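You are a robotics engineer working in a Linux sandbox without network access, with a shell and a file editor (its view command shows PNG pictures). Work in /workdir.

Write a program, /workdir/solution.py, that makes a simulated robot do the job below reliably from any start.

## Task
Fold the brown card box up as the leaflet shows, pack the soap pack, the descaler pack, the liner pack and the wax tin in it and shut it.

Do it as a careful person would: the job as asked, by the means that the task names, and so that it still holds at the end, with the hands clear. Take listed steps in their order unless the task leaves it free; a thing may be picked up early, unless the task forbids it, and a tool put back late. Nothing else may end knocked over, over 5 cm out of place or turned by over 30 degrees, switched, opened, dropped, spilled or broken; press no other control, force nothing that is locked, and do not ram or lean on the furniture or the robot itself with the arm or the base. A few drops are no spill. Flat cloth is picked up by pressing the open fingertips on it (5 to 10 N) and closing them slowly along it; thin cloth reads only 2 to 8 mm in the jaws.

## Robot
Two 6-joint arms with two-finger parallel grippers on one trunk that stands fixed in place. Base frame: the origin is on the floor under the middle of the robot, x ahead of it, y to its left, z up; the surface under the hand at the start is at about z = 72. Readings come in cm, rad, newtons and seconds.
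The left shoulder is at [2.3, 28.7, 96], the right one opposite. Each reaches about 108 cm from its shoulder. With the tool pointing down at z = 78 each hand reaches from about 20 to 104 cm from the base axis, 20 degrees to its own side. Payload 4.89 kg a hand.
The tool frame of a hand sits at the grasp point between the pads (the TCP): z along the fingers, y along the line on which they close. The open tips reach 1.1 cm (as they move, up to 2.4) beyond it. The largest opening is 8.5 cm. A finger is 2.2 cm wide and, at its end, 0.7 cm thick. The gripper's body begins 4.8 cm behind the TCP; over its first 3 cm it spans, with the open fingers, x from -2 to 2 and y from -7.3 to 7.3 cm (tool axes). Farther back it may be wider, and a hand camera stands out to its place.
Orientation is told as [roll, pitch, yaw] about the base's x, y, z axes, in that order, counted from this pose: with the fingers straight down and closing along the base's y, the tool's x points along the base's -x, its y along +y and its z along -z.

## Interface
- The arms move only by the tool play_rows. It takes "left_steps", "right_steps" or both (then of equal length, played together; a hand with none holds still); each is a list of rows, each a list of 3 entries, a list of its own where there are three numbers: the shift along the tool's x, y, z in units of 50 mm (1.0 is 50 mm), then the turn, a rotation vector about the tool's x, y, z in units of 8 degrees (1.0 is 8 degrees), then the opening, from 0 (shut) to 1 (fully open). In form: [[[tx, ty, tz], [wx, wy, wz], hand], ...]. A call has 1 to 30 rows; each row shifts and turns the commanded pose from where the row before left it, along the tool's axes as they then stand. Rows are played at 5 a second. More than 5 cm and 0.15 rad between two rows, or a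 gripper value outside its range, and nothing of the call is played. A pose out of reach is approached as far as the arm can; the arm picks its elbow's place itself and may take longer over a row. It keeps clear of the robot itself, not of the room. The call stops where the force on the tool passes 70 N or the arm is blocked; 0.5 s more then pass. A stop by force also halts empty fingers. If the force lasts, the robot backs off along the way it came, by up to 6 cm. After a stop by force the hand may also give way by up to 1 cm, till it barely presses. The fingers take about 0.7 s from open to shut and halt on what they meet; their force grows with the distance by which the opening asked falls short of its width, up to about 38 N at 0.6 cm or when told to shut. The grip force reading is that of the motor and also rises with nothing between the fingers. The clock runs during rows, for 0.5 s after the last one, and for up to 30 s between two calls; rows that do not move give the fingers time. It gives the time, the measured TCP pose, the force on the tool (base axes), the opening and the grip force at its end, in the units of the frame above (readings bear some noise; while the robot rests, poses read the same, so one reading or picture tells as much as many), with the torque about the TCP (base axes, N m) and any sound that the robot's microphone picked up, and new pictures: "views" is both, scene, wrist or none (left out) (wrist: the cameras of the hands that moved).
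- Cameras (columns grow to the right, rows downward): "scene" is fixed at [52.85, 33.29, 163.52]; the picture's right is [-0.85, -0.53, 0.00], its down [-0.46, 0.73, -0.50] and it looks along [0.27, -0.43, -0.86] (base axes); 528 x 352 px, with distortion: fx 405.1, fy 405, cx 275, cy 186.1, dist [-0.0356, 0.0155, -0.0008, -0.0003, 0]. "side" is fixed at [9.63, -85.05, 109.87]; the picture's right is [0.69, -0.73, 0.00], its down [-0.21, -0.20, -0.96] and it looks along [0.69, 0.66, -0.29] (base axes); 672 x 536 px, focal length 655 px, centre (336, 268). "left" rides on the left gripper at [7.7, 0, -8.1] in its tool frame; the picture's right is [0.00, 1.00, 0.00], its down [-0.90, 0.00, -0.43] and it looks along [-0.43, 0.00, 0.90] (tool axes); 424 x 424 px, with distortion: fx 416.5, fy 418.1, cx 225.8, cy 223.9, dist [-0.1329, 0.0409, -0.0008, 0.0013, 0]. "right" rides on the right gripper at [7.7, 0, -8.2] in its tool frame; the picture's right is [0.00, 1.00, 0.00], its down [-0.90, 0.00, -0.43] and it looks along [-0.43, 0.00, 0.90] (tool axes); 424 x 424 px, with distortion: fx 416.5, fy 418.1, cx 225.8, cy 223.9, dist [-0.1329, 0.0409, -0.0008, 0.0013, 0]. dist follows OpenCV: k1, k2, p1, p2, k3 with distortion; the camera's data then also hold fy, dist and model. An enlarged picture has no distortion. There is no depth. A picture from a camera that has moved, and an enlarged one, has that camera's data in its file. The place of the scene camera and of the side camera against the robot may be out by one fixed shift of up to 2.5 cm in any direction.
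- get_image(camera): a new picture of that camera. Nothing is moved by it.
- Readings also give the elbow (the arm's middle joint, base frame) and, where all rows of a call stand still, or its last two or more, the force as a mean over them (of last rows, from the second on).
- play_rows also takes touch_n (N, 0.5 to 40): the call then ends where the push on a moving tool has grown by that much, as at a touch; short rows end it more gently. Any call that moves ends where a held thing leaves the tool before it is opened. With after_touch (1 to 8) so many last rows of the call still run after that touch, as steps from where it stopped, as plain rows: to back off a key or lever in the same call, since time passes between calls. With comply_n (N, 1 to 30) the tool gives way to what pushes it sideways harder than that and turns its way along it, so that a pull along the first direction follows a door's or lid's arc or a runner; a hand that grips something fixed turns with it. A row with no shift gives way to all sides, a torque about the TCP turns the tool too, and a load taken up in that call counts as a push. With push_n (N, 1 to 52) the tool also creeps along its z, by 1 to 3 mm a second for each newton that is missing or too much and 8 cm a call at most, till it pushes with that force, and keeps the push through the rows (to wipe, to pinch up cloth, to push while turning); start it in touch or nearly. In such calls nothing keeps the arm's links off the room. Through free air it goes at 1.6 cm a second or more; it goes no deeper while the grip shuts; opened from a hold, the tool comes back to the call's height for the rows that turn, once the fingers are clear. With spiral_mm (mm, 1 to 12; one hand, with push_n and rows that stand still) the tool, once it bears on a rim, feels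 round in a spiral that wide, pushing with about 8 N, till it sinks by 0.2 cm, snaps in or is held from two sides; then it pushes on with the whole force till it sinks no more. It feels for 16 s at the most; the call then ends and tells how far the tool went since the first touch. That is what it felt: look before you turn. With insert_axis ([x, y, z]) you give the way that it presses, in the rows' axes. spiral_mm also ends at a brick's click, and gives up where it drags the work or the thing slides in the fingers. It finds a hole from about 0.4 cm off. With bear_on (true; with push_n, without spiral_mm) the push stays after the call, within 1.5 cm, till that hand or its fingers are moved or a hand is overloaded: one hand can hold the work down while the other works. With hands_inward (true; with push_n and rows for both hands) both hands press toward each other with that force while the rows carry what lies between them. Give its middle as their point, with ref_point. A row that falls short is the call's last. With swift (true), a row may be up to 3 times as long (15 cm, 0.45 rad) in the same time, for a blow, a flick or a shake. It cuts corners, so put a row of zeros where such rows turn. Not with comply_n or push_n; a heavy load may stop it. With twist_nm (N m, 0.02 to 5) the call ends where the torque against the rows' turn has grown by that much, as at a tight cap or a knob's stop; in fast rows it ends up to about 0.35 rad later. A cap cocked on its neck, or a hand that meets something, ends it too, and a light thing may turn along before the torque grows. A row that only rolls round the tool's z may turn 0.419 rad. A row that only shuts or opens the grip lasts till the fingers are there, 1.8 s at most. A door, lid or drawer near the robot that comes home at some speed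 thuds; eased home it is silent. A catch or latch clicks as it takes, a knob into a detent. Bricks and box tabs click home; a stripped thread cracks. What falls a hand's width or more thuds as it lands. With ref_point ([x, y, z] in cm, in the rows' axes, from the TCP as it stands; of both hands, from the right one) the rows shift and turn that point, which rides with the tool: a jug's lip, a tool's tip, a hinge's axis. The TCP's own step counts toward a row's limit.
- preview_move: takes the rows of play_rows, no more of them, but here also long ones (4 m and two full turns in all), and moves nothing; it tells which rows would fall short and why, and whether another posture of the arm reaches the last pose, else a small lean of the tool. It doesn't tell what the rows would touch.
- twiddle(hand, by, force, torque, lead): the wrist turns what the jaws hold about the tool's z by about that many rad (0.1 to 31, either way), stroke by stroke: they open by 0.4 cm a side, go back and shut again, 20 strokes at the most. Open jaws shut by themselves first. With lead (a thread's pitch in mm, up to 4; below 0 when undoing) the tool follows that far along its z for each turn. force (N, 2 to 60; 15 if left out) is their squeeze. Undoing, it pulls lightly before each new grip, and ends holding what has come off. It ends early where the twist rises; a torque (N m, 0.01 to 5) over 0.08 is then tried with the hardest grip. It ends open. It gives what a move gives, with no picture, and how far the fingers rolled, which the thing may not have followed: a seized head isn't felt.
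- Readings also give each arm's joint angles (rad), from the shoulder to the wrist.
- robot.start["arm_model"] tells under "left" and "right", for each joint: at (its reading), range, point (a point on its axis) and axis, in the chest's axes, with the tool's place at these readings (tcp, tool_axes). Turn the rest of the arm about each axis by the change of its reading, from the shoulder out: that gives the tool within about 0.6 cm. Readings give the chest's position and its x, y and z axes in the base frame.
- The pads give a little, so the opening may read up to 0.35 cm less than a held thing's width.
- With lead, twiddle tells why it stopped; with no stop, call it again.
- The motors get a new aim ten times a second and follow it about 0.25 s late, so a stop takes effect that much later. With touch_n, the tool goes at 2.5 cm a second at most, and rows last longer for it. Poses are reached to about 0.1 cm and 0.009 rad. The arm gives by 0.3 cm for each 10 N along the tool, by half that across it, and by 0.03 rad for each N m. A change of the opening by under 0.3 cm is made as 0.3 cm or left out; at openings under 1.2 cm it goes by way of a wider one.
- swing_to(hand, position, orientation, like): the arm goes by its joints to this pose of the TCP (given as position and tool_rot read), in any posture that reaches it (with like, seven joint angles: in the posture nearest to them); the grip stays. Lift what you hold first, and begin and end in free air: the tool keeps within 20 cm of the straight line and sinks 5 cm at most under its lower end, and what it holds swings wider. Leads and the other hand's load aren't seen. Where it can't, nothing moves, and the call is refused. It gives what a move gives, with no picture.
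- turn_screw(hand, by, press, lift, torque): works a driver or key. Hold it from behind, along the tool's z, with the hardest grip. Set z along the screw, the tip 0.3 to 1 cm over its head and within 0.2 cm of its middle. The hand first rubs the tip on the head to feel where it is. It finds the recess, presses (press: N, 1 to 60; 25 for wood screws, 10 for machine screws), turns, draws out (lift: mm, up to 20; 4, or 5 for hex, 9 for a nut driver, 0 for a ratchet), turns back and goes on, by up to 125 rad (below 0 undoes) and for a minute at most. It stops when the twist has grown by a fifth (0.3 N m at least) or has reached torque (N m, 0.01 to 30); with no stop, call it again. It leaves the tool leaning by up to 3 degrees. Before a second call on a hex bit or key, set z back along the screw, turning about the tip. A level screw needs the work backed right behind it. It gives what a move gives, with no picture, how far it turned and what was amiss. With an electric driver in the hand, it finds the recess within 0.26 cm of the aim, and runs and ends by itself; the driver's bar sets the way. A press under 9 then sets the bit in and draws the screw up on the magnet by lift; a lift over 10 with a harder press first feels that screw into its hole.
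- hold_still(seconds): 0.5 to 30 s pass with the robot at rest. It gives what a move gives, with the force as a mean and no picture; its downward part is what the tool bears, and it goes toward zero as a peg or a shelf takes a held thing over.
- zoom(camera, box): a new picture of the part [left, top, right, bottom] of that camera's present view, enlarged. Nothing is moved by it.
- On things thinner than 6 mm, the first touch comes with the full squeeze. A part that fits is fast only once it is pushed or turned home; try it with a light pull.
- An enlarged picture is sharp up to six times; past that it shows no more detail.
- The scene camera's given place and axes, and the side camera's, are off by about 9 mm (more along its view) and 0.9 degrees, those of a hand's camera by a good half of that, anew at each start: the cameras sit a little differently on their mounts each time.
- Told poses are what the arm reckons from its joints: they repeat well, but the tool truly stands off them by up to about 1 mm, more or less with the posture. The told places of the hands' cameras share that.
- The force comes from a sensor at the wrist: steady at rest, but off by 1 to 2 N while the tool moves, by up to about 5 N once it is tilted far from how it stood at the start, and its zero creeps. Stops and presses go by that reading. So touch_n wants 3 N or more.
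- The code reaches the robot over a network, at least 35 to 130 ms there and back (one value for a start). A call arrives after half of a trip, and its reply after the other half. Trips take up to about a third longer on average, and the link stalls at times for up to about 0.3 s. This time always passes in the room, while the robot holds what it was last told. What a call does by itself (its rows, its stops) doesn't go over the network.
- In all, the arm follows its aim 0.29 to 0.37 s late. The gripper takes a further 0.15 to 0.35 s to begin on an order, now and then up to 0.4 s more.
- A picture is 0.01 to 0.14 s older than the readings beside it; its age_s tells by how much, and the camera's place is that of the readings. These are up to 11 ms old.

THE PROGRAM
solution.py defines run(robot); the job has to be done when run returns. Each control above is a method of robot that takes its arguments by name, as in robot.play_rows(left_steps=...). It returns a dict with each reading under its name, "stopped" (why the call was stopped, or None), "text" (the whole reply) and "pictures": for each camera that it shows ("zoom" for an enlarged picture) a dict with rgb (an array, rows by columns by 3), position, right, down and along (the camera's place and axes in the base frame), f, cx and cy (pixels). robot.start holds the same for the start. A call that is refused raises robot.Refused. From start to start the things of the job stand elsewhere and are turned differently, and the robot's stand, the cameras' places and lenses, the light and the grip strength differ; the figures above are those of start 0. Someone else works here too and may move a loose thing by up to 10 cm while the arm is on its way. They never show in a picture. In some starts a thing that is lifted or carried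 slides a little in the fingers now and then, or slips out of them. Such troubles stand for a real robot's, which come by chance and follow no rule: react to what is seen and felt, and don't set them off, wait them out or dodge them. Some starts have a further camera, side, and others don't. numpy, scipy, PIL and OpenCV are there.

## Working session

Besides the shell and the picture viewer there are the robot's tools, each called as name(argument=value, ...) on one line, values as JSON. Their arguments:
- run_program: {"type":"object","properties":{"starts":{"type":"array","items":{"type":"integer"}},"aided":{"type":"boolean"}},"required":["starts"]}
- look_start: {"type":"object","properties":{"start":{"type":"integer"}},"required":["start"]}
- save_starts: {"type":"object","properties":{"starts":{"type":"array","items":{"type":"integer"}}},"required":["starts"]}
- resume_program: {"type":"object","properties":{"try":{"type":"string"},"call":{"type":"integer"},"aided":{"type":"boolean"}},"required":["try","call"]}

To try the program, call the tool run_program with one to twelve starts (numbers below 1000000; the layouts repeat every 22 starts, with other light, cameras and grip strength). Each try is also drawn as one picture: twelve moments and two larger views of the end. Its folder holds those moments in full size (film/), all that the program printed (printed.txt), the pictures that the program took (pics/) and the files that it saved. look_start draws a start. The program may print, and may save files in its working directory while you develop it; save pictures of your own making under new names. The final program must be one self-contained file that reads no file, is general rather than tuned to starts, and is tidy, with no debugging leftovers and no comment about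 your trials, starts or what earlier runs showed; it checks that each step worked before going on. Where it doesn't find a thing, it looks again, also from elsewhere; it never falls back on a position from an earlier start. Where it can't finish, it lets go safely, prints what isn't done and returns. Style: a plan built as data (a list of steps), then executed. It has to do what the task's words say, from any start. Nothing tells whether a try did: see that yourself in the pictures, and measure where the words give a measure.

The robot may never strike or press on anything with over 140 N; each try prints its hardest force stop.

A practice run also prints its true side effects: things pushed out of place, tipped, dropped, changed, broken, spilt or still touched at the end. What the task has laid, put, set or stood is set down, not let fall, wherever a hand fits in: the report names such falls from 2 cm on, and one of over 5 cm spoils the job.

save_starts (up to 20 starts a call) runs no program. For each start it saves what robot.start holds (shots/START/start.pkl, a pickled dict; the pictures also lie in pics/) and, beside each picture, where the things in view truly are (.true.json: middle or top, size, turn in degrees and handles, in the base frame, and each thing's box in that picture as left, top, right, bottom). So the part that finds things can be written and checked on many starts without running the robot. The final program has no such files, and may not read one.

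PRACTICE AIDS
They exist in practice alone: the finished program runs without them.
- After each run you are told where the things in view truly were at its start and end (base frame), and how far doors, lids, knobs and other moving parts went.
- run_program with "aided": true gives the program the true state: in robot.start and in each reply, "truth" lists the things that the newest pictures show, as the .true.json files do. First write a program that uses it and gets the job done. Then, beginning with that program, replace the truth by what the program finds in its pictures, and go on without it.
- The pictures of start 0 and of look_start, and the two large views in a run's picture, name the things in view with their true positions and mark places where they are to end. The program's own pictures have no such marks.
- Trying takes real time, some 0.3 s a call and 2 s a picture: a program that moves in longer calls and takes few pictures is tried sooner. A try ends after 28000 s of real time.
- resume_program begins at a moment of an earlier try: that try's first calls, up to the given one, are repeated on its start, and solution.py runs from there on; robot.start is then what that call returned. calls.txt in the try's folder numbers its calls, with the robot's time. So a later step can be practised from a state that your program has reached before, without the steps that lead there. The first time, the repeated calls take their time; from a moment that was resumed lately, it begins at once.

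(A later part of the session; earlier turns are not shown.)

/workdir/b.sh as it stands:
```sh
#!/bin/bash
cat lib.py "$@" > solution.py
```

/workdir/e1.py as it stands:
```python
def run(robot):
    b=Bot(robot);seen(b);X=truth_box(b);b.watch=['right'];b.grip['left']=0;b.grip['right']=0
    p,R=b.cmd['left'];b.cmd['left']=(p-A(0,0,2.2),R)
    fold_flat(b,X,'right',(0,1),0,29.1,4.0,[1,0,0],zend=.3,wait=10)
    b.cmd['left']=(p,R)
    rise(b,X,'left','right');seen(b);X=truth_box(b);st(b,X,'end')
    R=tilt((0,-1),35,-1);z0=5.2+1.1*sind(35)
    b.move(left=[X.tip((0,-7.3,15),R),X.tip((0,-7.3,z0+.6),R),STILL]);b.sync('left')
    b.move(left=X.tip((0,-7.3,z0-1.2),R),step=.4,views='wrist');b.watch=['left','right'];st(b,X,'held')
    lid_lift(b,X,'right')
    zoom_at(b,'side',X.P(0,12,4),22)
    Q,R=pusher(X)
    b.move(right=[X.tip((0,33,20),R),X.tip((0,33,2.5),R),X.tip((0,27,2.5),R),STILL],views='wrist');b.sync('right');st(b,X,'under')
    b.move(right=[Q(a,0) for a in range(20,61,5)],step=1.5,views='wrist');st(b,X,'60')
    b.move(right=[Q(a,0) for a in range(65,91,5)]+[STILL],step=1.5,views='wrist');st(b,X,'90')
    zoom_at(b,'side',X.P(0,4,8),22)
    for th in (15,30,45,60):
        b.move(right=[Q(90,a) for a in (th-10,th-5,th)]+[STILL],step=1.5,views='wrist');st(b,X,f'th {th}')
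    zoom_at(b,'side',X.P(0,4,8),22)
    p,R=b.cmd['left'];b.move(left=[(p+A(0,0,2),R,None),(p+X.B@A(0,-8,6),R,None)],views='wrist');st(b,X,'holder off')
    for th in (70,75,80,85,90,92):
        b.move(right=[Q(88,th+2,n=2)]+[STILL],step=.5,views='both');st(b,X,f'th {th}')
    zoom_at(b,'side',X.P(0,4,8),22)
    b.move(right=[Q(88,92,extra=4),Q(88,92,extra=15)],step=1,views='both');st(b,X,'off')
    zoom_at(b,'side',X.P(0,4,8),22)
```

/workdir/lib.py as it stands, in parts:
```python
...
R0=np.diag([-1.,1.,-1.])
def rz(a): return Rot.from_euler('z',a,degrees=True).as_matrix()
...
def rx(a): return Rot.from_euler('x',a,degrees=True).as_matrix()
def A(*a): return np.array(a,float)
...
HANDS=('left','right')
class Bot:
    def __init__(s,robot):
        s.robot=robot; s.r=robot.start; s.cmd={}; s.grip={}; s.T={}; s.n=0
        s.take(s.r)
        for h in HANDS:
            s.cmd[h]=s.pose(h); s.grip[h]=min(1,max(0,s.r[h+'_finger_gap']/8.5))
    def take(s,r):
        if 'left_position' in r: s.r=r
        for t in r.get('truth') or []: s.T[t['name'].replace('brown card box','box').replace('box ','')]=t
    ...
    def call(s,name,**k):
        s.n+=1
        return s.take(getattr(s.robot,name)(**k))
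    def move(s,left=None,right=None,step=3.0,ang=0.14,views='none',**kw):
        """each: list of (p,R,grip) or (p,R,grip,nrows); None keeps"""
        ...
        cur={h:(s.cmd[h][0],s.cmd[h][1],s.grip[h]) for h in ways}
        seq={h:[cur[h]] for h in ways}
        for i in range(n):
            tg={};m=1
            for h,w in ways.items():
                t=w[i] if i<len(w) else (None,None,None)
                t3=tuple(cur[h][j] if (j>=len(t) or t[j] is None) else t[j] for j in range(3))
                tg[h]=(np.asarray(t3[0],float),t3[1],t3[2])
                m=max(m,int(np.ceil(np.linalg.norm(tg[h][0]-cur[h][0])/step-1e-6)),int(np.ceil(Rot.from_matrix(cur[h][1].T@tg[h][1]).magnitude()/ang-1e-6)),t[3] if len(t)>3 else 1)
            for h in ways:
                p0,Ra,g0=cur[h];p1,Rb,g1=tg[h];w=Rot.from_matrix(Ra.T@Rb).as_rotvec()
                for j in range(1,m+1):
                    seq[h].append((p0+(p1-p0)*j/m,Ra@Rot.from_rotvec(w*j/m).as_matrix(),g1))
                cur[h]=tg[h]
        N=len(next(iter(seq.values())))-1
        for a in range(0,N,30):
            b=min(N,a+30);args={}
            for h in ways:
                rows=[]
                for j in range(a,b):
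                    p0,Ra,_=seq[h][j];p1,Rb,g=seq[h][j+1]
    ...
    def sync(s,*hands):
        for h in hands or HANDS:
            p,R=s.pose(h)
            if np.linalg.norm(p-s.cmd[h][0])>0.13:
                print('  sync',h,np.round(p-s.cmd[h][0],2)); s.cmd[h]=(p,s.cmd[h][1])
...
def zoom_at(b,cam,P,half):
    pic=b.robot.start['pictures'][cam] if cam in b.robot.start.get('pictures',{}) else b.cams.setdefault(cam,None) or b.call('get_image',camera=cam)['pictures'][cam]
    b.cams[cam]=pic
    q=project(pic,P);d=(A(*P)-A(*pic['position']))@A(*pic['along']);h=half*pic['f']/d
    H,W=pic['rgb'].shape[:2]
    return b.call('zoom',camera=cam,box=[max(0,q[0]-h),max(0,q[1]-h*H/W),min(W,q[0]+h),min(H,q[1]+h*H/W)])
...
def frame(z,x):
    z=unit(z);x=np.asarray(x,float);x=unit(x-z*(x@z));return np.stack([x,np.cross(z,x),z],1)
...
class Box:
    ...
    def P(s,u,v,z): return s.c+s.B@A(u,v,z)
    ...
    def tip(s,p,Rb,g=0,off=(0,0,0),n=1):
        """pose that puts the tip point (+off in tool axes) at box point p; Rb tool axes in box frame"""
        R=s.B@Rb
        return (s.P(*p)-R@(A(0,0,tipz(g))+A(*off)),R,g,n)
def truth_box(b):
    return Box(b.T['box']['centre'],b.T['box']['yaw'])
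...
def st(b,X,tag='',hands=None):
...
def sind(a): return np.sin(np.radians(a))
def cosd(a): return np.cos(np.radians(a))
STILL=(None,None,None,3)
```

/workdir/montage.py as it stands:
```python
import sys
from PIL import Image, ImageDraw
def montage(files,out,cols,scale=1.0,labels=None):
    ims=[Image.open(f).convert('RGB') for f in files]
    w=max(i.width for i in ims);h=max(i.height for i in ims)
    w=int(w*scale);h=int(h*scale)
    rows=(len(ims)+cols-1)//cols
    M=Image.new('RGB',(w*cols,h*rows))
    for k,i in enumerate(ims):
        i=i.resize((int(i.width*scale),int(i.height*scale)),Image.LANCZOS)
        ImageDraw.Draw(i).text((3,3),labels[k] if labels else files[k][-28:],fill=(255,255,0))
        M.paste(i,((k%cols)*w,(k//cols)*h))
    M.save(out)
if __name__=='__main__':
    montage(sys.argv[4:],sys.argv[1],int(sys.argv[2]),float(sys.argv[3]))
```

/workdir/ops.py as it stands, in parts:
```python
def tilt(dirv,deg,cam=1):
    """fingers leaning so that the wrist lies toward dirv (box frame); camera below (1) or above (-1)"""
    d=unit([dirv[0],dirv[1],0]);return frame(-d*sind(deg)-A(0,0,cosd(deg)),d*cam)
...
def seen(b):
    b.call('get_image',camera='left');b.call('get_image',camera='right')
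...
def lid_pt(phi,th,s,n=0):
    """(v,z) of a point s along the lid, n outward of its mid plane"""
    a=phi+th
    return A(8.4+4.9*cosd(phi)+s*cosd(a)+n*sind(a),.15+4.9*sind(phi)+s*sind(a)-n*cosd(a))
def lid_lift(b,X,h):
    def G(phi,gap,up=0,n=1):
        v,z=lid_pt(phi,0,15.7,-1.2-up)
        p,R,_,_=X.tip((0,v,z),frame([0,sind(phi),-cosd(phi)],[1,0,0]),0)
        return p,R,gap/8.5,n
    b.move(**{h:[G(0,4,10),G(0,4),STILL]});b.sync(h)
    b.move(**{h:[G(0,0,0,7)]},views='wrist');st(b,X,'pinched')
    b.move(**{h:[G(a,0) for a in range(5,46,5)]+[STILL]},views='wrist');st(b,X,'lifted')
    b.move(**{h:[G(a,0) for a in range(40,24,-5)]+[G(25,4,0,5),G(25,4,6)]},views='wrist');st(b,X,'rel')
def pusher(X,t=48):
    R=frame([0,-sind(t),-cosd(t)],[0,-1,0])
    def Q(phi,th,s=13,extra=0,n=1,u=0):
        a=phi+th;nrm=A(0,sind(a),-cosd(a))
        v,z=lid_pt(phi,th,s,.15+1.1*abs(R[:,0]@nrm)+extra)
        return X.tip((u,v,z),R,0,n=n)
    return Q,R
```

resume_program(try="031_start5", call=172, aided=true)

```text
start 5: the program crashed; ended at 396 s after 18 calls; force stops 0; side effects: none; picture: runs/033_start5/film.png
truly, at the start (base frame, cm): brown card box middle [74.7, -9.5, 72.1], turned 164.0 degrees; soap pack middle [77.5, 20.5, 73.0], turned -8.0 degrees; brown card box inside top [74.7, -9.6, 72.3], turned 164.0 degrees; descaler pack middle [76.7, 40.3, 72.9], turned 112.0 degrees; liner pack middle [92.8, 26.4, 73.0], turned -61.0 degrees; wax tin middle [63.1, 17.7, 72.9], turned -90.0 degrees; brown card box right side middle [64.0, -6.5, 72.1], turned to 0.0 degrees (shut 90.0, open 0.0); brown card box right back ear middle [61.1, -16.9, 72.1], turned to 0.0 degrees (shut 90.0, open 0.0); brown card box right front ear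 middle [67.0, 4.1, 72.1], turned to -0.0 degrees (shut 90.0, open 0.0); lift rod middle [73.5, 54.7, 82.8], turned -90.0 degrees; brown card box back wall middle [71.8, -20.0, 72.1], turned to -0.0 degrees (shut 90.0, open 0.0); brown card box right lid wing middle [59.2, -27.5, 72.1], turned to 0.0 degrees (shut 90.0, open 0.0); yellow tray middle [54.6, 57.0, 73.4], turned -90.0 degrees; brown card box front wall middle [77.7, 1.0, 72.1], turned to -0.0 degrees (shut 90.0, open 0.0); brown card box wall top middle [78.4, 3.7, 72.1], turned to -0.0 degrees (shut 90.0, open 0.0); brown card box lid middle [69.0, -29.9, 72.1], turned to 0.0 degrees (shut 90.0, open 0.0)
truly, at the end (base frame, cm): brown card box middle [61.6, -9.8, 72.2], turned -178.0 degrees; soap pack middle [77.5, 20.5, 73.0], turned -8.0 degrees; descaler pack middle [76.7, 40.3, 72.9], turned 112.0 degrees; liner pack middle [92.8, 26.4, 73.0], turned -61.0 degrees; wax tin middle [63.1, 17.7, 72.9], turned -90.0 degrees; brown card box wall top middle [61.3, -1.7, 77.1], turned to 81.3 degrees (shut 90.0, open 0.0); brown card box lid flap middle [62.6, -38.4, 74.1], turned to 103.3 degrees (shut 90.0, open 0.0); brown card box inner wall middle [61.4, -2.1, 74.7], turned to 97.8 degrees (shut 90.0, open 0.0); brown card box right side middle [52.9, -10.1, 74.6], turned to 88.7 degrees (shut 90.0, open 0.0); brown card box front wall middle [61.3, -1.3, 74.6], turned to 89.5 degrees (shut 90.0, open 0.0); brown card box left side middle [70.3, -9.5, 74.6], turned to 88.7 degrees (shut 90.0, open 0.0); brown card box right back ear middle [55.9, -17.7, 74.7], turned to 96.4 degrees (shut 90.0, open 0.0); brown card box left back ear middle [67.8, -17.3, 74.7], turned to 96.6 degrees (shut 90.0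, open 0.0); brown card box back wall middle [62.0, -20.6, 72.2], turned to -0.1 degrees (shut 90.0, open 0.0); brown card box left lid wing middle [70.3, -31.0, 74.0], turned to 96.3 degrees (shut 90.0, open 0.0); brown card box lid middle [62.3, -31.0, 72.1], turned to 0.0 degrees (shut 90.0, open 0.0)
truly, parts that move: brown card box right side turns from 90 (shut) to 0 (open) degrees: 0 at the start, 0 to 88.7 on the way, 88.7 at the end; brown card box right back ear turns from 90 (shut) to 0 (open) degrees: 0 at the start, 0 to 96.4 on the way, 96.4 at the end; brown card box right front ear turns from 90 (shut) to 0 (open) degrees: -0 at the start, -0 to -0 on the way, -0 at the end; brown card box back wall turns from 90 (shut) to 0 (open) degrees: -0 at the start, -0.1 to -0 on the way, -0.1 at the end; brown card box right lid wing turns from 90 (shut) to 0 (open) degrees: 0 at the start, 0 to 90.9 on the way, 90.9 at the end; brown card box front wall turns from 90 (shut) to 0 (open) degrees: -0 at the start, -0 to 89.5 on the way, 89.5 at the end; brown card box wall top turns from 90 (shut) to 0 (open) degrees: -0 at the start, -0 to 81.3 on the way, 81.3 at the end; brown card box lid turns from 90 (shut) to 0 (open) degrees: 0 at the start, 0 to 0.1 on the way, 0 at the end
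[6] up |r [ 0.  33.2  1.6] F[ 3 21  4] g=0.0 lbe=97 llw=96 ls=89 lf=24 rbe=96 rlw=91 rs=89 [0.  0.  0.2] -178.0 0
[7] up |r [-0.  32.5  2.7] F[ 4 15  8] g=0.0 lf=42 [0.  0.  0.2] -178.0 0
[8] up |r [-0.  31.2  3.7] F[ 6 10 13] g=0.0 lf=66 [0.  0.  0.2] -178.0 0
[9] rel |r [-0.  34.5  1.1] F[0 0 0] g=0.0 lf=31 [0.  0.  0.2] -178.0 0
[10] 90 |r [-0.  30.2  2.7] F[-1  4 -2] g=0.0 lf=96 [0.  0.  0.2] -178.0 0
[11] 165 |r [-0.  27.   1.3] F[0 1 3] g=0.0 lf=158 [0.  0.  0.2] -178.0 0
[12] flat |r [-0.  26.9  0.6] F[1 0 5] g=0.0 lf=172 [0.  0.  0.2] -178.0 0
[14] rel |r [-0.  30.7 12.1] F[ 0  1 -1] g=0.0 lf=103 [0.  0.  0.2] -178.0 0
[17] end |r [-0.1 30.8 14. ] F[ 0  1 -1] g=0.0  [0.  0.  0.2] -178.0 0
Traceback (most recent call last):
  File "solution.py", line 246, in run
    b.move(left=[X.tip((0,-7.3,15),R),X.tip((0,-7.3,z0+.6),R),STILL]);b.sync('left')
    ~~~~~~^^^^^^^^^^^^^^^^^^^^^^^^^^^^^^^^^^^^^^^^^^^^^^^^^^^^^^^^^^^
  File "solution.py", line 63, in move
    if 'out of reach' in k: raise RuntimeError(k+' '+r[k])
                            ^^^^^^^^^^^^^^^^^^^^^^^^^^^^^^
RuntimeError: left hand out of reach, approached as far as the arm can row 16 (row 16: joint 6 at its end (1 is at the shoulder); short by 1.3 cm and 0.157 rad)
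```

```bash
cd /workdir
tail -3 runs/033_start5/calls.txt
python3 - <<'EOF'
s=open('lib.py').read()
s=s.replace("class Bot:","""MID={'left':-35,'right':15}
def split(R,h):
    z=R[:,2];ax=np.cross([0,0,-1],z);n=np.linalg.norm(ax)
    t=ax/n*np.arctan2(n,-z[2]) if n>1e-9 else np.zeros(3)
    Y=Rot.from_rotvec(t).as_matrix().T@R@R0.T
    return np.append(t,np.radians((np.degrees(np.arctan2(Y[1,0],Y[0,0]))-MID[h]+180)%360-180+MID[h]))
def join(q): return Rot.from_rotvec(q[:3]).as_matrix()@rz(np.degrees(q[3]))@R0
class Bot:""")
s=s.replace("int(np.ceil(Rot.from_matrix(cur[h][1].T@tg[h][1]).magnitude()/ang-1e-6))","int(np.ceil(max(Rot.from_matrix(join(qa+(qb-qa)*k/8).T@join(qa+(qb-qa)*(k+1)/8)).magnitude() for qa,qb in [(split(cur[h][1],h),split(tg[h][1],h))] for k in range(8))*8/ang-1e-6))")
s=s.replace("w=Rot.from_matrix(Ra.T@Rb).as_rotvec()\n                for j","qa,qb=split(Ra,h),split(Rb,h)\n                for j")
s=s.replace("Ra@Rot.from_rotvec(w*j/m).as_matrix(),g1))","join(qa+(qb-qa)*j/m),g1))")
open('lib.py','w').write(s)
s=open('e1.py').read()
a=s.index("    p,R=b.cmd['left'];b.cmd");c=s.index("    R=tilt((0,-1),35,-1)")
s=s[:a]+s[c:]
s=s.replace("tilt((0,-1),35,-1)","tilt((0,-1),35,1)")
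open('e1.py','w').write(s)
EOF
./b.sh ops.py e1.py
```

```text
188 391.6 s get_image
189 391.7 s get_image
190 395.6 s play_rows
```

resume_program(try="033_start5", call=189, aided=true)

```text
start 5: the program ran to its end; ended at 450 s after 29 calls; force stops 0; side effects: none; picture: runs/034_start5/film.png
truly, at the start (base frame, cm): brown card box middle [74.7, -9.5, 72.1], turned 164.0 degrees; soap pack middle [77.5, 20.5, 73.0], turned -8.0 degrees; brown card box inside top [74.7, -9.6, 72.3], turned 164.0 degrees; descaler pack middle [76.7, 40.3, 72.9], turned 112.0 degrees; liner pack middle [92.8, 26.4, 73.0], turned -61.0 degrees; wax tin middle [63.1, 17.7, 72.9], turned -90.0 degrees; brown card box right side middle [64.0, -6.5, 72.1], turned to 0.0 degrees (shut 90.0, open 0.0); brown card box right back ear middle [61.1, -16.9, 72.1], turned to 0.0 degrees (shut 90.0, open 0.0); brown card box right front ear middle [67.0, 4.1, 72.1], turned to -0.0 degrees (shut 90.0, open 0.0); lift rod middle [73.5, 54.7, 82.8], turned -90.0 degrees; brown card box back wall middle [71.8, -20.0, 72.1], turned to -0.0 degrees (shut 90.0, open 0.0); brown card box right lid wing middle [59.2, -27.5, 72.1], turned to 0.0 degrees (shut 90.0, open 0.0); yellow tray middle [54.6, 57.0, 73.4], turned -90.0 degrees; brown card box front wall middle [77.7, 1.0, 72.1], turned to -0.0 degrees (shut 90.0, open 0.0); brown card box wall top middle [78.4, 3.7, 72.1], turned to -0.0 degrees (shut 90.0, open 0.0); brown card box lid middle [69.0, -29.9, 72.1], turned to 0.0 degrees (shut 90.0, open 0.0)
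truly, at the end (base frame, cm): brown card box middle [61.6, -9.7, 72.1], turned -178.0 degrees; soap pack middle [77.5, 20.5, 73.0], turned -8.0 degrees; brown card box inside top [61.6, -9.8, 72.3], turned -178.0 degrees; descaler pack middle [76.7, 40.3, 72.9], turned 112.0 degrees; liner pack middle [92.8, 26.4, 73.0], turned -61.0 degrees; wax tin middle [63.1, 17.7, 72.9], turned -90.0 degrees; brown card box wall top middle [61.4, -1.6, 77.1], turned to 81.3 degrees (shut 90.0, open 0.0); brown card box front wall middle [61.3, -1.2, 74.6], turned to 89.5 degrees (shut 90.0, open 0.0); brown card box inner wall middle [61.4, -2.0, 74.7], turned to 97.8 degrees (shut 90.0, open 0.0); brown card box left front ear middle [67.1, -1.4, 74.7], turned to 89.6 degrees (shut 90.0, open 0.0); brown card box right side middle [52.9, -10.0, 74.6], turned to 88.8 degrees (shut 90.0, open 0.0); brown card box left side middle [70.3, -9.4, 74.6], turned to 88.8 degrees (shut 90.0, open 0.0); brown card box left back ear middle [67.9, -17.2, 74.7], turned to 96.6 degrees (shut 90.0, open 0.0); brown card box right back ear middle [55.9, -17.6, 74.7], turned to 96.3 degrees (shut 90.0, open 0.0); brown card box back wall middle [62.0, -20.5, 72.4], turned to 6.1 degrees (shut 90.0, open 0.0); brown card box left lid wing middle [70.4, -30.8, 75.1], turned to 96.2 degrees (shut 90.0, open 0.0)
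truly, parts that move: brown card box right side turns from 90 (shut) to 0 (open) degrees: 0 at the start, 0 to 88.8 on the way, 88.8 at the end; brown card box right back ear turns from 90 (shut) to 0 (open) degrees: 0 at the start, 0 to 96.4 on the way, 96.3 at the end; brown card box right front ear turns from 90 (shut) to 0 (open) degrees: -0 at the start, -0 to 89.9 on the way, 89.6 at the end; brown card box back wall turns from 90 (shut) to 0 (open) degrees: -0 at the start, -0.1 to 6.1 on the way, 6.1 at the end; brown card box right lid wing turns from 90 (shut) to 0 (open) degrees: 0 at the start, 0 to 90.9 on the way, 90.8 at the end; brown card box front wall turns from 90 (shut) to 0 (open) degrees: -0 at the start, -0 to 90.4 on the way, 89.5 at the end; brown card box wall top turns from 90 (shut) to 0 (open) degrees: -0 at the start, -0 to 81.3 on the way, 81.3 at the end; brown card box lid turns from 90 (shut) to 0 (open) degrees: 0 at the start, -3.8 to 14.3 on the way, -2.5 at the end
[4] held |l [ 0.1 -7.3  5.9] F[ 5 -1 25] g=0.0 |r [-0.  30.7 14.1] F[ 0  1 -1] g=0.0 fw=90 iw=98 lbe=97 llw=96 ls=89 lf=103 rbe=96 rlw=91 rs=89 wt=81 [0.  0.  0.1] -178.0 0
[6] pinched |l [ 0.  -7.3  5.9] F[ 4 -1 25] g=0.0 |r [ 0.  29.1  1.4] F[0 3 0] g=0.28 lf=90 [0.  0.  0.2] -178.0 0
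[7] lifted |l [ 0.  -7.3  5.9] F[ 3 -1 25] g=0.0 |r [ 0.  22.2 15.6] F[1 3 0] g=0.28 l=14 lf=87 [0.  0.  0.2] -178.0 1
[8] rel |l [ 0.  -7.3  5.9] F[ 3  0 25] g=0.0 |r [ 0.1 24.  15.6] F[0 1 0] g=4.0 l=-2 lf=90 [-0.1  0.   0.2] -178.0 0
  sync right [-0.1  -0.07  0.03]
[11] under |l [-0.  -7.3  5.9] F[ 3  0 25] g=0.0 |r [ 0.1 27.1  2.5] F[ 1  1 -1] g=0.0 l=-4 lf=133 [-0.1  0.   0.1] -178.0 0
[12] 60 |l [-0.  -7.3  5.9] F[ 3  0 25] g=0.0 |r [-0.  18.4 15.1] F[ 0  0 -2] g=0.0 lfe=90 l=-3 lf=103 rfe=90 [-0.1  0.   0.2] -178.0 0
[13] 90 |l [-0.  -7.3  5.9] F[ 3  0 25] g=0.0 |r [-0.   9.3 18.1] F[ 1  0 -2] g=0.0 bw=5 [-0.1  0.   0.2] -178.0 0
[15] th 15 |l [-0.  -7.3  5.9] F[ 1  0 26] g=0.0 |r [-0.1  5.7 17.8] F[ 0  0 -2] g=0.0  [-0.1  0.   0.2] -178.0 0
[16] th 30 |l [-0.  -7.3  5.9] F[ 1  0 27] g=0.0 |r [-0.1  2.2 16.5] F[ 0  0 -2] g=0.0  [-0.1  0.   0.2] -178.0 0
[17] th 45 |l [-0.  -7.3  5.9] F[ 1  0 27] g=0.0 |r [-0.1 -0.7 14.4] F[ 0  0 -2] g=0.0  [-0.1  0.   0.2] -178.0 0
[18] th 60 |l [-0.  -7.3  5.9] F[ 1  0 27] g=0.0 |r [-0.1 -2.6 12. ] F[ 0  0 -1] g=0.0  [-0.1  0.   0.2] -178.0 0
[20] holder off |l [  0.1 -15.3  10.6] F[-1  1 -2] g=0.0 |r [-0.1 -2.6 11.9] F[ 0  0 -2] g=0.0  [-0.  -0.1  0.1] -178.0 0
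[21] th 70 |l [  0.1 -15.3  10.6] F[-1  1 -2] g=0.0 |r [-0.2 -3.4 10.1] F[ 0  0 -2] g=0.0  [-0.  -0.1  0.1] -178.0 0
[22] th 75 |l [  0.1 -15.3  10.6] F[-1  1 -2] g=0.0 |r [-0.2 -3.8  9.1] F[ 1  0 -2] g=0.0  [-0.  -0.1  0.1] -178.0 0
[23] th 80 |l [  0.1 -15.3  10.6] F[-1  1 -2] g=0.0 |r [-0.1 -4.1  8. ] F[ 0  0 -2] g=0.0  [-0.  -0.1  0.1] -178.0 0
[24] th 85 |l [  0.1 -15.3  10.6] F[-1  0 -3] g=0.0 |r [-0.1 -4.3  7.1] F[ 1 -1 -2] g=0.0  [-0.  -0.1  0.1] -178.0 0
[25] th 90 |l [  0.1 -15.3  10.6] F[-1  1 -3] g=0.0 |r [-0.2 -4.5  5.9] F[ 0  0 -2] g=0.0  [-0.  -0.1  0.1] -178.0 0
[26] th 92 |l [  0.1 -15.3  10.6] F[-1  1 -2] g=0.0 |r [-0.1 -4.4  5.5] F[ 1 -1 -1] g=0.0  [-0.  -0.1  0.1] -178.0 0
[28] off |l [  0.1 -15.3  10.6] F[-1  1 -2] g=0.0 |r [-0.1 -4.4 20.9] F[ 1  0 -2] g=0.0  [-0.  -0.1  0.1] -178.0 0
```

```bash
cd /workdir; python3 - <<'EOF'
s=open('ops.py').read()
a=s.index("def lid_lift");c=s.index("def pusher")
s=s[:a]+'''def lid_lift(b,X,h):
    def G(phi,gap,up=0,n=1,pull=0):
        v,z=lid_pt(phi,0,15.7+pull,-1.2-up)
        p,R,_,_=X.tip((0,v,z),frame([0,sind(phi),-cosd(phi)],[1,0,0]),0)
        return p,R,gap/8.5,n
    b.move(**{h:[G(0,4,10),G(0,4),STILL]});b.sync(h)
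    b.move(**{h:[G(0,0,0,7)]},views='wrist');st(b,X,'pinched')
    b.move(**{h:[G(a,0,pull=.5) for a in range(5,56,5)]+[(None,None,None,8)]},views='both');st(b,X,'lifted')
    b.move(**{h:[G(a,0,pull=.3) for a in range(50,24,-5)]+[G(25,4,0,5),G(25,4,6)]},views='both');st(b,X,'rel')
'''+s[c:]
open('ops.py','w').write(s)
s=open('e1.py').read()
s=s.replace("X.tip((0,33,2.5),R),X.tip((0,27,2.5),R)","X.tip((0,33,1.4),R),X.tip((0,26,1.4),R)").replace("step=1.5,views='wrist'","step=1.5,views='both'")
open('e1.py','w').write(s)
EOF
./b.sh ops.py e1.py
```

```text
(no output)
```

resume_program(try="033_start5", call=189, aided=true)

```text
start 5: the program ran to its end; ended at 452 s after 29 calls; force stops 2, the hardest at 84 N; side effects: none; picture: runs/035_start5/film.png
truly, at the start (base frame, cm): brown card box middle [74.7, -9.5, 72.1], turned 164.0 degrees; soap pack middle [77.5, 20.5, 73.0], turned -8.0 degrees; brown card box inside top [74.7, -9.6, 72.3], turned 164.0 degrees; descaler pack middle [76.7, 40.3, 72.9], turned 112.0 degrees; liner pack middle [92.8, 26.4, 73.0], turned -61.0 degrees; wax tin middle [63.1, 17.7, 72.9], turned -90.0 degrees; brown card box right side middle [64.0, -6.5, 72.1], turned to 0.0 degrees (shut 90.0, open 0.0); brown card box right back ear middle [61.1, -16.9, 72.1], turned to 0.0 degrees (shut 90.0, open 0.0); brown card box right front ear middle [67.0, 4.1, 72.1], turned to -0.0 degrees (shut 90.0, open 0.0); lift rod middle [73.5, 54.7, 82.8], turned -90.0 degrees; brown card box back wall middle [71.8, -20.0, 72.1], turned to -0.0 degrees (shut 90.0, open 0.0); brown card box right lid wing middle [59.2, -27.5, 72.1], turned to 0.0 degrees (shut 90.0, open 0.0); yellow tray middle [54.6, 57.0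, 73.4], turned -90.0 degrees; brown card box front wall middle [77.7, 1.0, 72.1], turned to -0.0 degrees (shut 90.0, open 0.0); brown card box wall top middle [78.4, 3.7, 72.1], turned to -0.0 degrees (shut 90.0, open 0.0); brown card box lid middle [69.0, -29.9, 72.1], turned to 0.0 degrees (shut 90.0, open 0.0)
truly, at the end (base frame, cm): brown card box middle [61.6, -2.0, 72.1], turned -178.0 degrees; soap pack middle [77.5, 20.5, 73.0], turned -8.0 degrees; brown card box inside top [61.6, -2.2, 72.3], turned -178.0 degrees; descaler pack middle [76.7, 40.3, 72.9], turned 112.0 degrees; liner pack middle [92.8, 26.4, 73.0], turned -61.0 degrees; wax tin middle [63.1, 17.7, 72.9], turned -90.0 degrees; brown card box lid flap middle [61.9, -11.2, 91.6], turned to 89.7 degrees (shut 90.0, open 0.0); brown card box wall top middle [61.3, 6.1, 77.0], turned to 93.8 degrees (shut 90.0, open 0.0); brown card box front wall middle [61.3, 6.4, 74.6], turned to 89.4 degrees (shut 90.0, open 0.0); brown card box inner wall middle [61.3, 5.7, 74.6], turned to 85.4 degrees (shut 90.0, open 0.0); brown card box lid middle [61.9, -13.4, 83.8], turned to 42.4 degrees (shut 90.0, open 0.0); brown card box right lid wing middle [53.7, -11.7, 84.0], turned to 90.8 degrees (shut 90.0, open 0.0); brown card box left lid wing middle [69.9, -11.2, 84.0], turned to 96.2 degrees (shut 90.0, open 0.0); brown card box right side middle [52.9, -2.3, 74.6], turned to 89.7 degrees (shut 90.0, open 0.0); brown card box left side middle [70.2, -1.7, 74.6], turned to 89.7 degrees (shut 90.0, open 0.0); brown card box right back ear middle [55.9, -10.0, 74.6], turned to 94.4 degrees (shut 90.0, open 0.0)
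truly, parts that move: brown card box right side turns from 90 (shut) to 0 (open) degrees: 0 at the start, 0 to 89.7 on the way, 89.7 at the end; brown card box right back ear turns from 90 (shut) to 0 (open) degrees: 0 at the start, 0 to 96.5 on the way, 94.4 at the end; brown card box right front ear turns from 90 (shut) to 0 (open) degrees: -0 at the start, -0 to 90.5 on the way, 90.5 at the end; brown card box back wall turns from 90 (shut) to 0 (open) degrees: -0 at the start, -0.1 to 90.8 on the way, 89.6 at the end; brown card box right lid wing turns from 90 (shut) to 0 (open) degrees: 0 at the start, 0 to 90.9 on the way, 90.8 at the end; brown card box front wall turns from 90 (shut) to 0 (open) degrees: -0 at the start, -0 to 90.5 on the way, 89.4 at the end; brown card box wall top turns from 90 (shut) to 0 (open) degrees: -0 at the start, -0 to 93.8 on the way, 93.8 at the end; brown card box lid turns from 90 (shut) to 0 (open) degrees: 0 at the start, -1.3 to 75.8 on the way, 42.4 at the end
0
[6] pinched |l [ 0.1 -7.3  5.9] F[ 5 -1 26] g=0.0 |r [ 0.  29.1  1.4] F[0 4 1] g=0.28 lf=91 [0.  0.  0.2] -178.0 0
[7] lifted |l [-0.  -7.4  5.8] F[ 3 -2 25] g=0.0 |r [ 0.1 19.5 18.3] F[-2  2  0] g=0.28 l=14 lf=88 [-0.1  0.1  0.5] -178.0 3
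[8] rel |l [-0.  -7.2  5.8] F[ 2  3 24] g=0.0 |r [ 0.  23.9 15.7] F[0 2 0] g=4.0 l=-1 lf=90 [-0.1  0.1  0.2] -178.0 0
[11] under |l [-0.1 -7.3  5.9] F[ 2  0 25] g=0.0 |r [ 0.1 26.   1.5] F[ 0  0 -2] g=0.0 lfe=90 l=-0 [-0.1  0.   0.2] -178.0 0
[12] 60 |l [-0.1 -7.5  5.9] F[ 2 -3 25] g=0.0 |r [ 0.1 18.4 15.2] F[ 0  0 -3] g=0.0 fw=90 lfe=90 l=10 rfe=90 [-0.1  0.   0.6] -178.0 3
[13] 90 |l [-0.1 -7.4  5.8] F[ 1 -1 25] g=0.0 |r [ 0.1  9.3 18.2] F[ 0  1 -2] g=0.0 bw=81 [-0.2  0.   0.4] -178.0 2
[15] th 15 |l [-0.1 -7.3  5.8] F[ 1 -1 25] g=0.0 |r [ 0.1  5.7 17.9] F[ 0  0 -2] g=0.0 bw=91 l=12 [-0.2  0.   0.3] -178.0 1
[16] th 30 |l [-0.1 -7.4  5.8] F[ 0 -1 25] g=0.0 |r [ 0.1  2.2 16.7] F[ 0  1 -2] g=0.0 l=28 [-0.2  0.   0.4] -178.0 2
[17] th 45 |l [-0.1 -7.3  5.8] F[ 0 -1 25] g=0.0 |r [ 0.  -0.6 14.6] F[ 0  1 -1] g=0.0 l=43 [-0.2  0.   0.3] -178.0 1
[18] th 60 |l [-0.1 -7.3  5.9] F[ 0  1 24] g=0.0 |r [ 0.  -2.6 12.1] F[ 0  0 -1] g=0.0 l=59 [-0.2  0.   0.2] -178.0 0
[20] holder off |l [  0.1 -15.4  10.6] F[-1  1 -3] g=0.0 |r [-0.  -2.6 12.1] F[ 1  0 -1] g=0.0  [-0.2 -0.2  0.1] -178.0 0
[21] th 70 |l [  0.1 -15.4  10.6] F[-1  1 -2] g=0.0 |r [-0.  -3.4 10.2] F[ 0  0 -1] g=0.0 l=68 [-0.2 -0.2  0.1] -178.0 0
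[22] th 75 |l [  0.1 -15.4  10.6] F[-1  1 -2] g=0.0 |r [-0.1 -3.8  9.2] F[ 1  0 -1] g=0.0 l=73 [-0.2 -0.3  0.1] -178.0 0
[23] th 80 |l [  0.1 -15.4  10.6] F[ 0  1 -2] g=0.0 |r [-0.1 -3.8  9. ] F[ 6  6 21] g=0.0  [-0.2 -0.3  0.1] -178.0 0
[24] th 85 |l [  0.2 -15.3  10.7] F[-1  1 -2] g=0.0 |r [-0.1 -3.9  8.9] F[12 11 45] g=0.0 iw=90 wt=90 [-0.2 -0.3  0.1] -178.0 0
  NOTE 25 ['stops so far: 1, the hardest at 74 N']
  stopped: row 5 (right hand): the force on the tool passed its limit 
[25] th 90 |l [  0.1 -15.4  10.6] F[-1  0 -2] g=0.0 |r [-0.2 -3.8  9. ] F[2 1 4] g=0.0 bw=90 iw=86 l=75 lf=90 wt=94 [-0.3 -0.4  0.1] -179.0 0
  NOTE 26 ['stops so far: 2, the hardest at 84 N']
  stopped: row 8 (right hand): the force on the tool passed its limit 
[26] th 92 |l [  0.1 -15.4  10.6] F[ 0  0 -2] g=0.0 |r [-0.3 -3.9  9. ] F[1 1 3] g=0.0  [-0.5 -0.6  0.1] -179.0 0
  NOTE 28 ['stops so far: 2, the hardest at 84 N']
[28] off |l [  0.1 -15.3  10.6] F[ 0  1 -2] g=0.0 |r [ 0.  -4.5 20.8] F[ 0  0 -2] g=0.0 l=42 rbe=94 [-0.3 -7.8  0.1] -178.0 0
```

```bash
cd /workdir; ls runs/035_start5/pics | grep zoom.png; python3 montage.py v/a.png 3 0.66 $(ls runs/035_start5/pics/*zoom.png)
```

```text
246_zoom.png
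250_zoom.png
255_zoom.png
263_zoom.png
265_zoom.png
```

View /workdir/v/a.png

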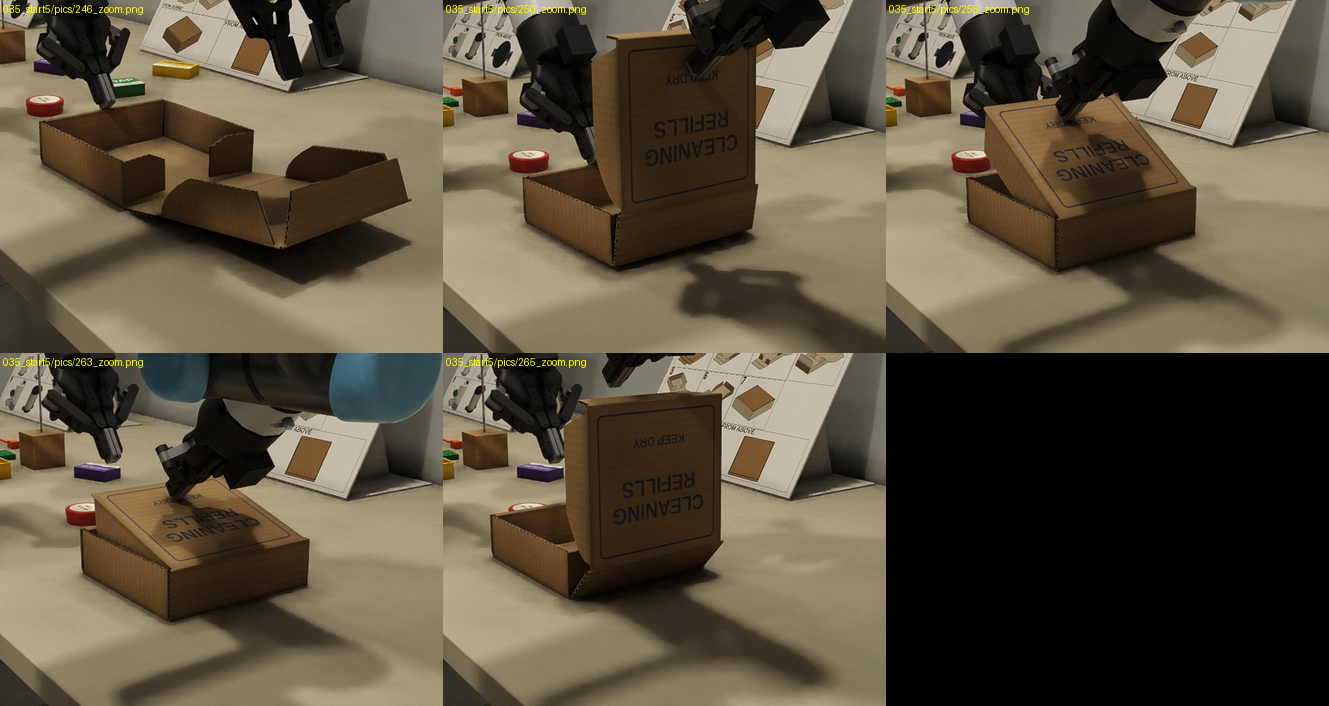

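```bash
cd /workdir
sed -n '250,262p' runs/035_start5/calls.txt
cat > e1.py <<'EOF'
def run(robot):
    b=Bot(robot);seen(b);X=truth_box(b);b.watch=['right'];b.grip['left']=0;b.grip['right']=0
    Q,R=pusher(X)
    for ph,th in ((84,70),(80,80),(80,86),(82,88),(85,88),(88,88),(90,90),(90,91),(90,93)):
        b.move(right=[Q(ph,th,n=2)]+[STILL],step=.5,views='both');b.call('get_image',camera='side');st(b,X,f'{ph} {th}')
    zoom_at(b,'side',X.P(0,4,8),22)
    for e in (.3,.6,1,2,4):
        b.move(right=[Q(90,90,extra=e),STILL],step=1,views='both');b.call('get_image',camera='side');st(b,X,'off')
    zoom_at(b,'side',X.P(0,4,8),22)
EOF
./b.sh ops.py e1.py
```

```text
(no output)
```

resume_program(try="035_start5", call=256, aided=true)

```text
refused: call: 1 to 218 in that try
```

```bash
cd /workdir; sed -n '205,218p' runs/035_start5/calls.txt
```

```text
205 430.4 s play_rows
206 432.4 s play_rows
207 434.4 s play_rows
208 434.5 s zoom
209 436.0 s play_rows
210 438.4 s play_rows
211 440.4 s play_rows
212 442.3 s play_rows
213 444.3 s play_rows
214 445.8 s play_rows
215 447.8 s play_rows
216 448.0 s zoom
217 451.3 s play_rows
218 451.4 s zoom
```

resume_program(try="035_start5", call=209, aided=true)

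```text
start 5: the program ran to its end; ended at 463 s after 33 calls; force stops 0; side effects: refill box lid is still touched; picture: runs/036_start5/film.png
truly, at the start (base frame, cm): brown card box middle [74.7, -9.5, 72.1], turned 164.0 degrees; soap pack middle [77.5, 20.5, 73.0], turned -8.0 degrees; brown card box inside top [74.7, -9.6, 72.3], turned 164.0 degrees; descaler pack middle [76.7, 40.3, 72.9], turned 112.0 degrees; liner pack middle [92.8, 26.4, 73.0], turned -61.0 degrees; wax tin middle [63.1, 17.7, 72.9], turned -90.0 degrees; brown card box right side middle [64.0, -6.5, 72.1], turned to 0.0 degrees (shut 90.0, open 0.0); brown card box right back ear middle [61.1, -16.9, 72.1], turned to 0.0 degrees (shut 90.0, open 0.0); brown card box right front ear middle [67.0, 4.1, 72.1], turned to -0.0 degrees (shut 90.0, open 0.0); lift rod middle [73.5, 54.7, 82.8], turned -90.0 degrees; brown card box back wall middle [71.8, -20.0, 72.1], turned to -0.0 degrees (shut 90.0, open 0.0); brown card box right lid wing middle [59.2, -27.5, 72.1], turned to 0.0 degrees (shut 90.0, open 0.0); yellow tray middle [54.6, 57.0, 73.4], turned -90.0 degrees; brown card box front wall middle [77.7, 1.0, 72.1], turned to -0.0 degrees (shut 90.0, open 0.0); brown card box wall top middle [78.4, 3.7, 72.1], turned to -0.0 degrees (shut 90.0, open 0.0); brown card box lid middle [69.0, -29.9, 72.1], turned to 0.0 degrees (shut 90.0, open 0.0)
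truly, at the end (base frame, cm): brown card box middle [62.0, -8.3, 72.1], turned -178.0 degrees; soap pack middle [77.5, 20.5, 73.0], turned -8.0 degrees; descaler pack middle [76.7, 40.3, 72.9], turned 112.0 degrees; liner pack middle [92.8, 26.4, 73.0], turned -61.0 degrees; wax tin middle [63.1, 17.7, 72.9], turned -90.0 degrees; brown card box lid middle [62.0, -9.6, 79.7], turned to 74.5 degrees (shut 90.0, open 0.0); brown card box lid flap middle [61.7, -0.4, 83.3], turned to -9.0 degrees (shut 90.0, open 0.0); brown card box wall top middle [61.7, -0.2, 77.1], turned to 81.3 degrees (shut 90.0, open 0.0); brown card box right lid wing middle [53.8, -8.9, 78.0], turned to 90.8 degrees (shut 90.0, open 0.0); brown card box left lid wing middle [70.0, -8.4, 78.0], turned to 96.2 degrees (shut 90.0, open 0.0); brown card box inner wall middle [61.7, -0.6, 74.7], turned to 97.8 degrees (shut 90.0, open 0.0); brown card box front wall middle [61.7, 0.1, 74.6], turned to 89.5 degrees (shut 90.0, open 0.0); brown card box right side middle [53.3, -8.6, 74.6], turned to 89.1 degrees (shut 90.0, open 0.0); brown card box left side middle [70.7, -8.0, 74.6], turned to 89.1 degrees (shut 90.0, open 0.0); brown card box back wall middle [62.3, -16.9, 74.6], turned to 85.9 degrees (shut 90.0, open 0.0); brown card box right back ear middle [56.3, -16.4, 74.6], turned to 93.5 degrees (shut 90.0, open 0.0)
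truly, parts that move: brown card box right side turns from 90 (shut) to 0 (open) degrees: 0 at the start, 0 to 89.1 on the way, 89.1 at the end; brown card box right back ear turns from 90 (shut) to 0 (open) degrees: 0 at the start, 0 to 97.6 on the way, 93.5 at the end; brown card box right front ear turns from 90 (shut) to 0 (open) degrees: -0 at the start, -0 to -0 on the way, -0 at the end; brown card box back wall turns from 90 (shut) to 0 (open) degrees: -0 at the start, -0.1 to 90.8 on the way, 85.9 at the end; brown card box right lid wing turns from 90 (shut) to 0 (open) degrees: 0 at the start, 0 to 90.9 on the way, 90.8 at the end; brown card box front wall turns from 90 (shut) to 0 (open) degrees: -0 at the start, -0 to 90.5 on the way, 89.5 at the end; brown card box wall top turns from 90 (shut) to 0 (open) degrees: -0 at the start, -0 to 81.3 on the way, 81.3 at the end; brown card box lid turns from 90 (shut) to 0 (open) degrees: 0 at the start, -1.3 to 89.1 on the way, 74.5 at the end
[4] 84 70 |r [ 0.  -2.5 11.3] F[ 1  0 -1] g=0.0 bw=91 fw=90 iw=98 lbe=97 llw=96 ls=89 l=62 lf=90 rlw=91 rs=89 wt=81 [0.  0.  0.1] -178.0 0
[6] 80 80 |r [ 0.  -2.7 10.1] F[ 0  0 -1] g=0.0 l=68 rbe=96 [0.  0.  0.1] -178.0 0
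[8] 80 86 |r [ 0.  -3.1  9. ] F[ 1 -1  1] g=0.0 l=74 [-0.  -0.1  0.1] -178.0 0
[10] 82 88 |r [-0.1 -3.2  8.9] F[ 4  7 19] g=0.0  [-0.  -0.2  0.1] -178.0 0
[12] 85 88 |r [-0.1 -3.5  8.9] F[ 3  9 32] g=0.0 lf=87 [-0.2 -0.4  0.1] -178.0 0
[14] 88 88 |r [ 0.  -4.3  6.9] F[ 1 -1  2] g=0.0 l=84 lf=50 [-0.2 -1.2  0.1] -178.0 0
[16] 90 90 |r [ 0.  -4.4  6.3] F[3 3 7] g=0.0 l=87 lf=13 [-0.2 -1.2  0.1] -178.0 0
[18] 90 91 |r [ 0.  -4.4  6.3] F[ 4  4 12] g=0.0 lf=10 [-0.2 -1.2  0.1] -178.0 0
[20] 90 93 |r [-0.  -4.5  6. ] F[ 5  3 18] g=0.0 l=89 lf=-42 [-0.2 -1.2  0.1] -178.0 0
[24] off |r [ 0.1 -4.5  6.3] F[ 0 -1 -1] g=0.0 lf=-9 rbe=96 [-0.2 -1.3  0.1] -178.0 0
[26] off |r [-0.  -4.5  6.6] F[ 0 -1 -1] g=0.0 l=87 [-0.2 -1.3  0.1] -178.0 0
[28] off |r [-0.  -4.5  7. ] F[ 0  0 -2] g=0.0 l=85 [-0.2 -1.3  0.1] -178.0 0
[30] off |r [-0.  -4.5  8. ] F[ 0  0 -2] g=0.0 bw=88 l=81 [-0.2 -1.3  0.1] -178.0 0
[32] off |r [-0.  -4.5 10. ] F[ 0  0 -2] g=0.0 bw=86 l=74 rbe=94 [-0.2 -1.3  0.1] -178.0 0
```

```bash
cd /workdir; python3 - <<'EOF'
s=open('ops.py').read()
a=s.index("def lid_lift");c=s.index("def pusher")
s=s[:a]+'''def lid_lift(b,X,h,s=1,al=98,t=30):
    w=A(s*cosd(al),0,sind(al));z=-(w*cosd(t)+A(0,1,0)*sind(t));R=frame(z,[0,-1,0])
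    def G(phi,gap,up=0,n=1):
        q=A(s*8.05,24.5-8.4,0)+1.9*w-up*z
        p,Rw,_,_=X.tip(A(0,8.4,.15)+rx(phi)@q,rx(phi)@R,0)
        return p,Rw,gap/8.5,n
    b.move(**{h:[G(0,4,10),G(0,4),STILL]});b.sync(h)
    b.move(**{h:[G(0,0,0,7)]},views='wrist');st(b,X,'pinched')
    b.move(**{h:[G(a,0) for a in range(5,61,5)]+[(None,None,None,8)]},views='both');b.call('get_image',camera='side');st(b,X,'lifted')
    b.move(**{h:[G(a,0) for a in range(55,29,-5)]+[G(30,4,0,5),G(30,4,8)]},views='both');b.call('get_image',camera='side');st(b,X,'rel')
'''+s[c:]
open('ops.py','w').write(s)
EOF
cat > e1.py <<'EOF'
def run(robot):
    b=Bot(robot);seen(b);X=truth_box(b);b.watch=['right'];b.grip['left']=0;b.grip['right']=0
    R=tilt((0,-1),35,1);z0=5.2+1.1*sind(35)
    b.move(left=[X.tip((0,-7.3,15),R),X.tip((0,-7.3,z0+.6),R),STILL]);b.sync('left')
    b.move(left=X.tip((0,-7.3,z0-1.2),R),step=.4,views='wrist');st(b,X,'held')
    lid_lift(b,X,'right')
    Q,R=pusher(X)
    b.move(right=[X.tip((0,33,22),R),X.tip((0,33,1.4),R),X.tip((0,26,1.4),R),STILL],views='wrist');b.sync('right');st(b,X,'under')
    b.move(right=[Q(a,0) for a in range(20,91,5)]+[Q(90,a) for a in range(5,61,5)]+[STILL],step=1.5,views='both');st(b,X,'60')
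    p,R=b.cmd['left'];b.move(left=[(p+A(0,0,2),R,None),(p+X.B@A(0,-8,6),R,None)],views='wrist');st(b,X,'holder off')
    for ph,th in ((90,70),(90,75),(90,78),(90,83),(90,88),(90,90),(90,92)):
        b.move(right=[Q(ph,th,n=2)]+[STILL],step=.5,views='both');b.call('get_image',camera='side');st(b,X,f'{ph} {th}')
    zoom_at(b,'side',X.P(0,4,8),22)
    for e in (.3,.6,1,2,4):
        b.move(right=[Q(90,90,extra=e),STILL],step=1,views='both');b.call('get_image',camera='side');st(b,X,'off')
    zoom_at(b,'side',X.P(0,4,8),22)
EOF
./b.sh ops.py e1.py
```

```text
(no output)
```

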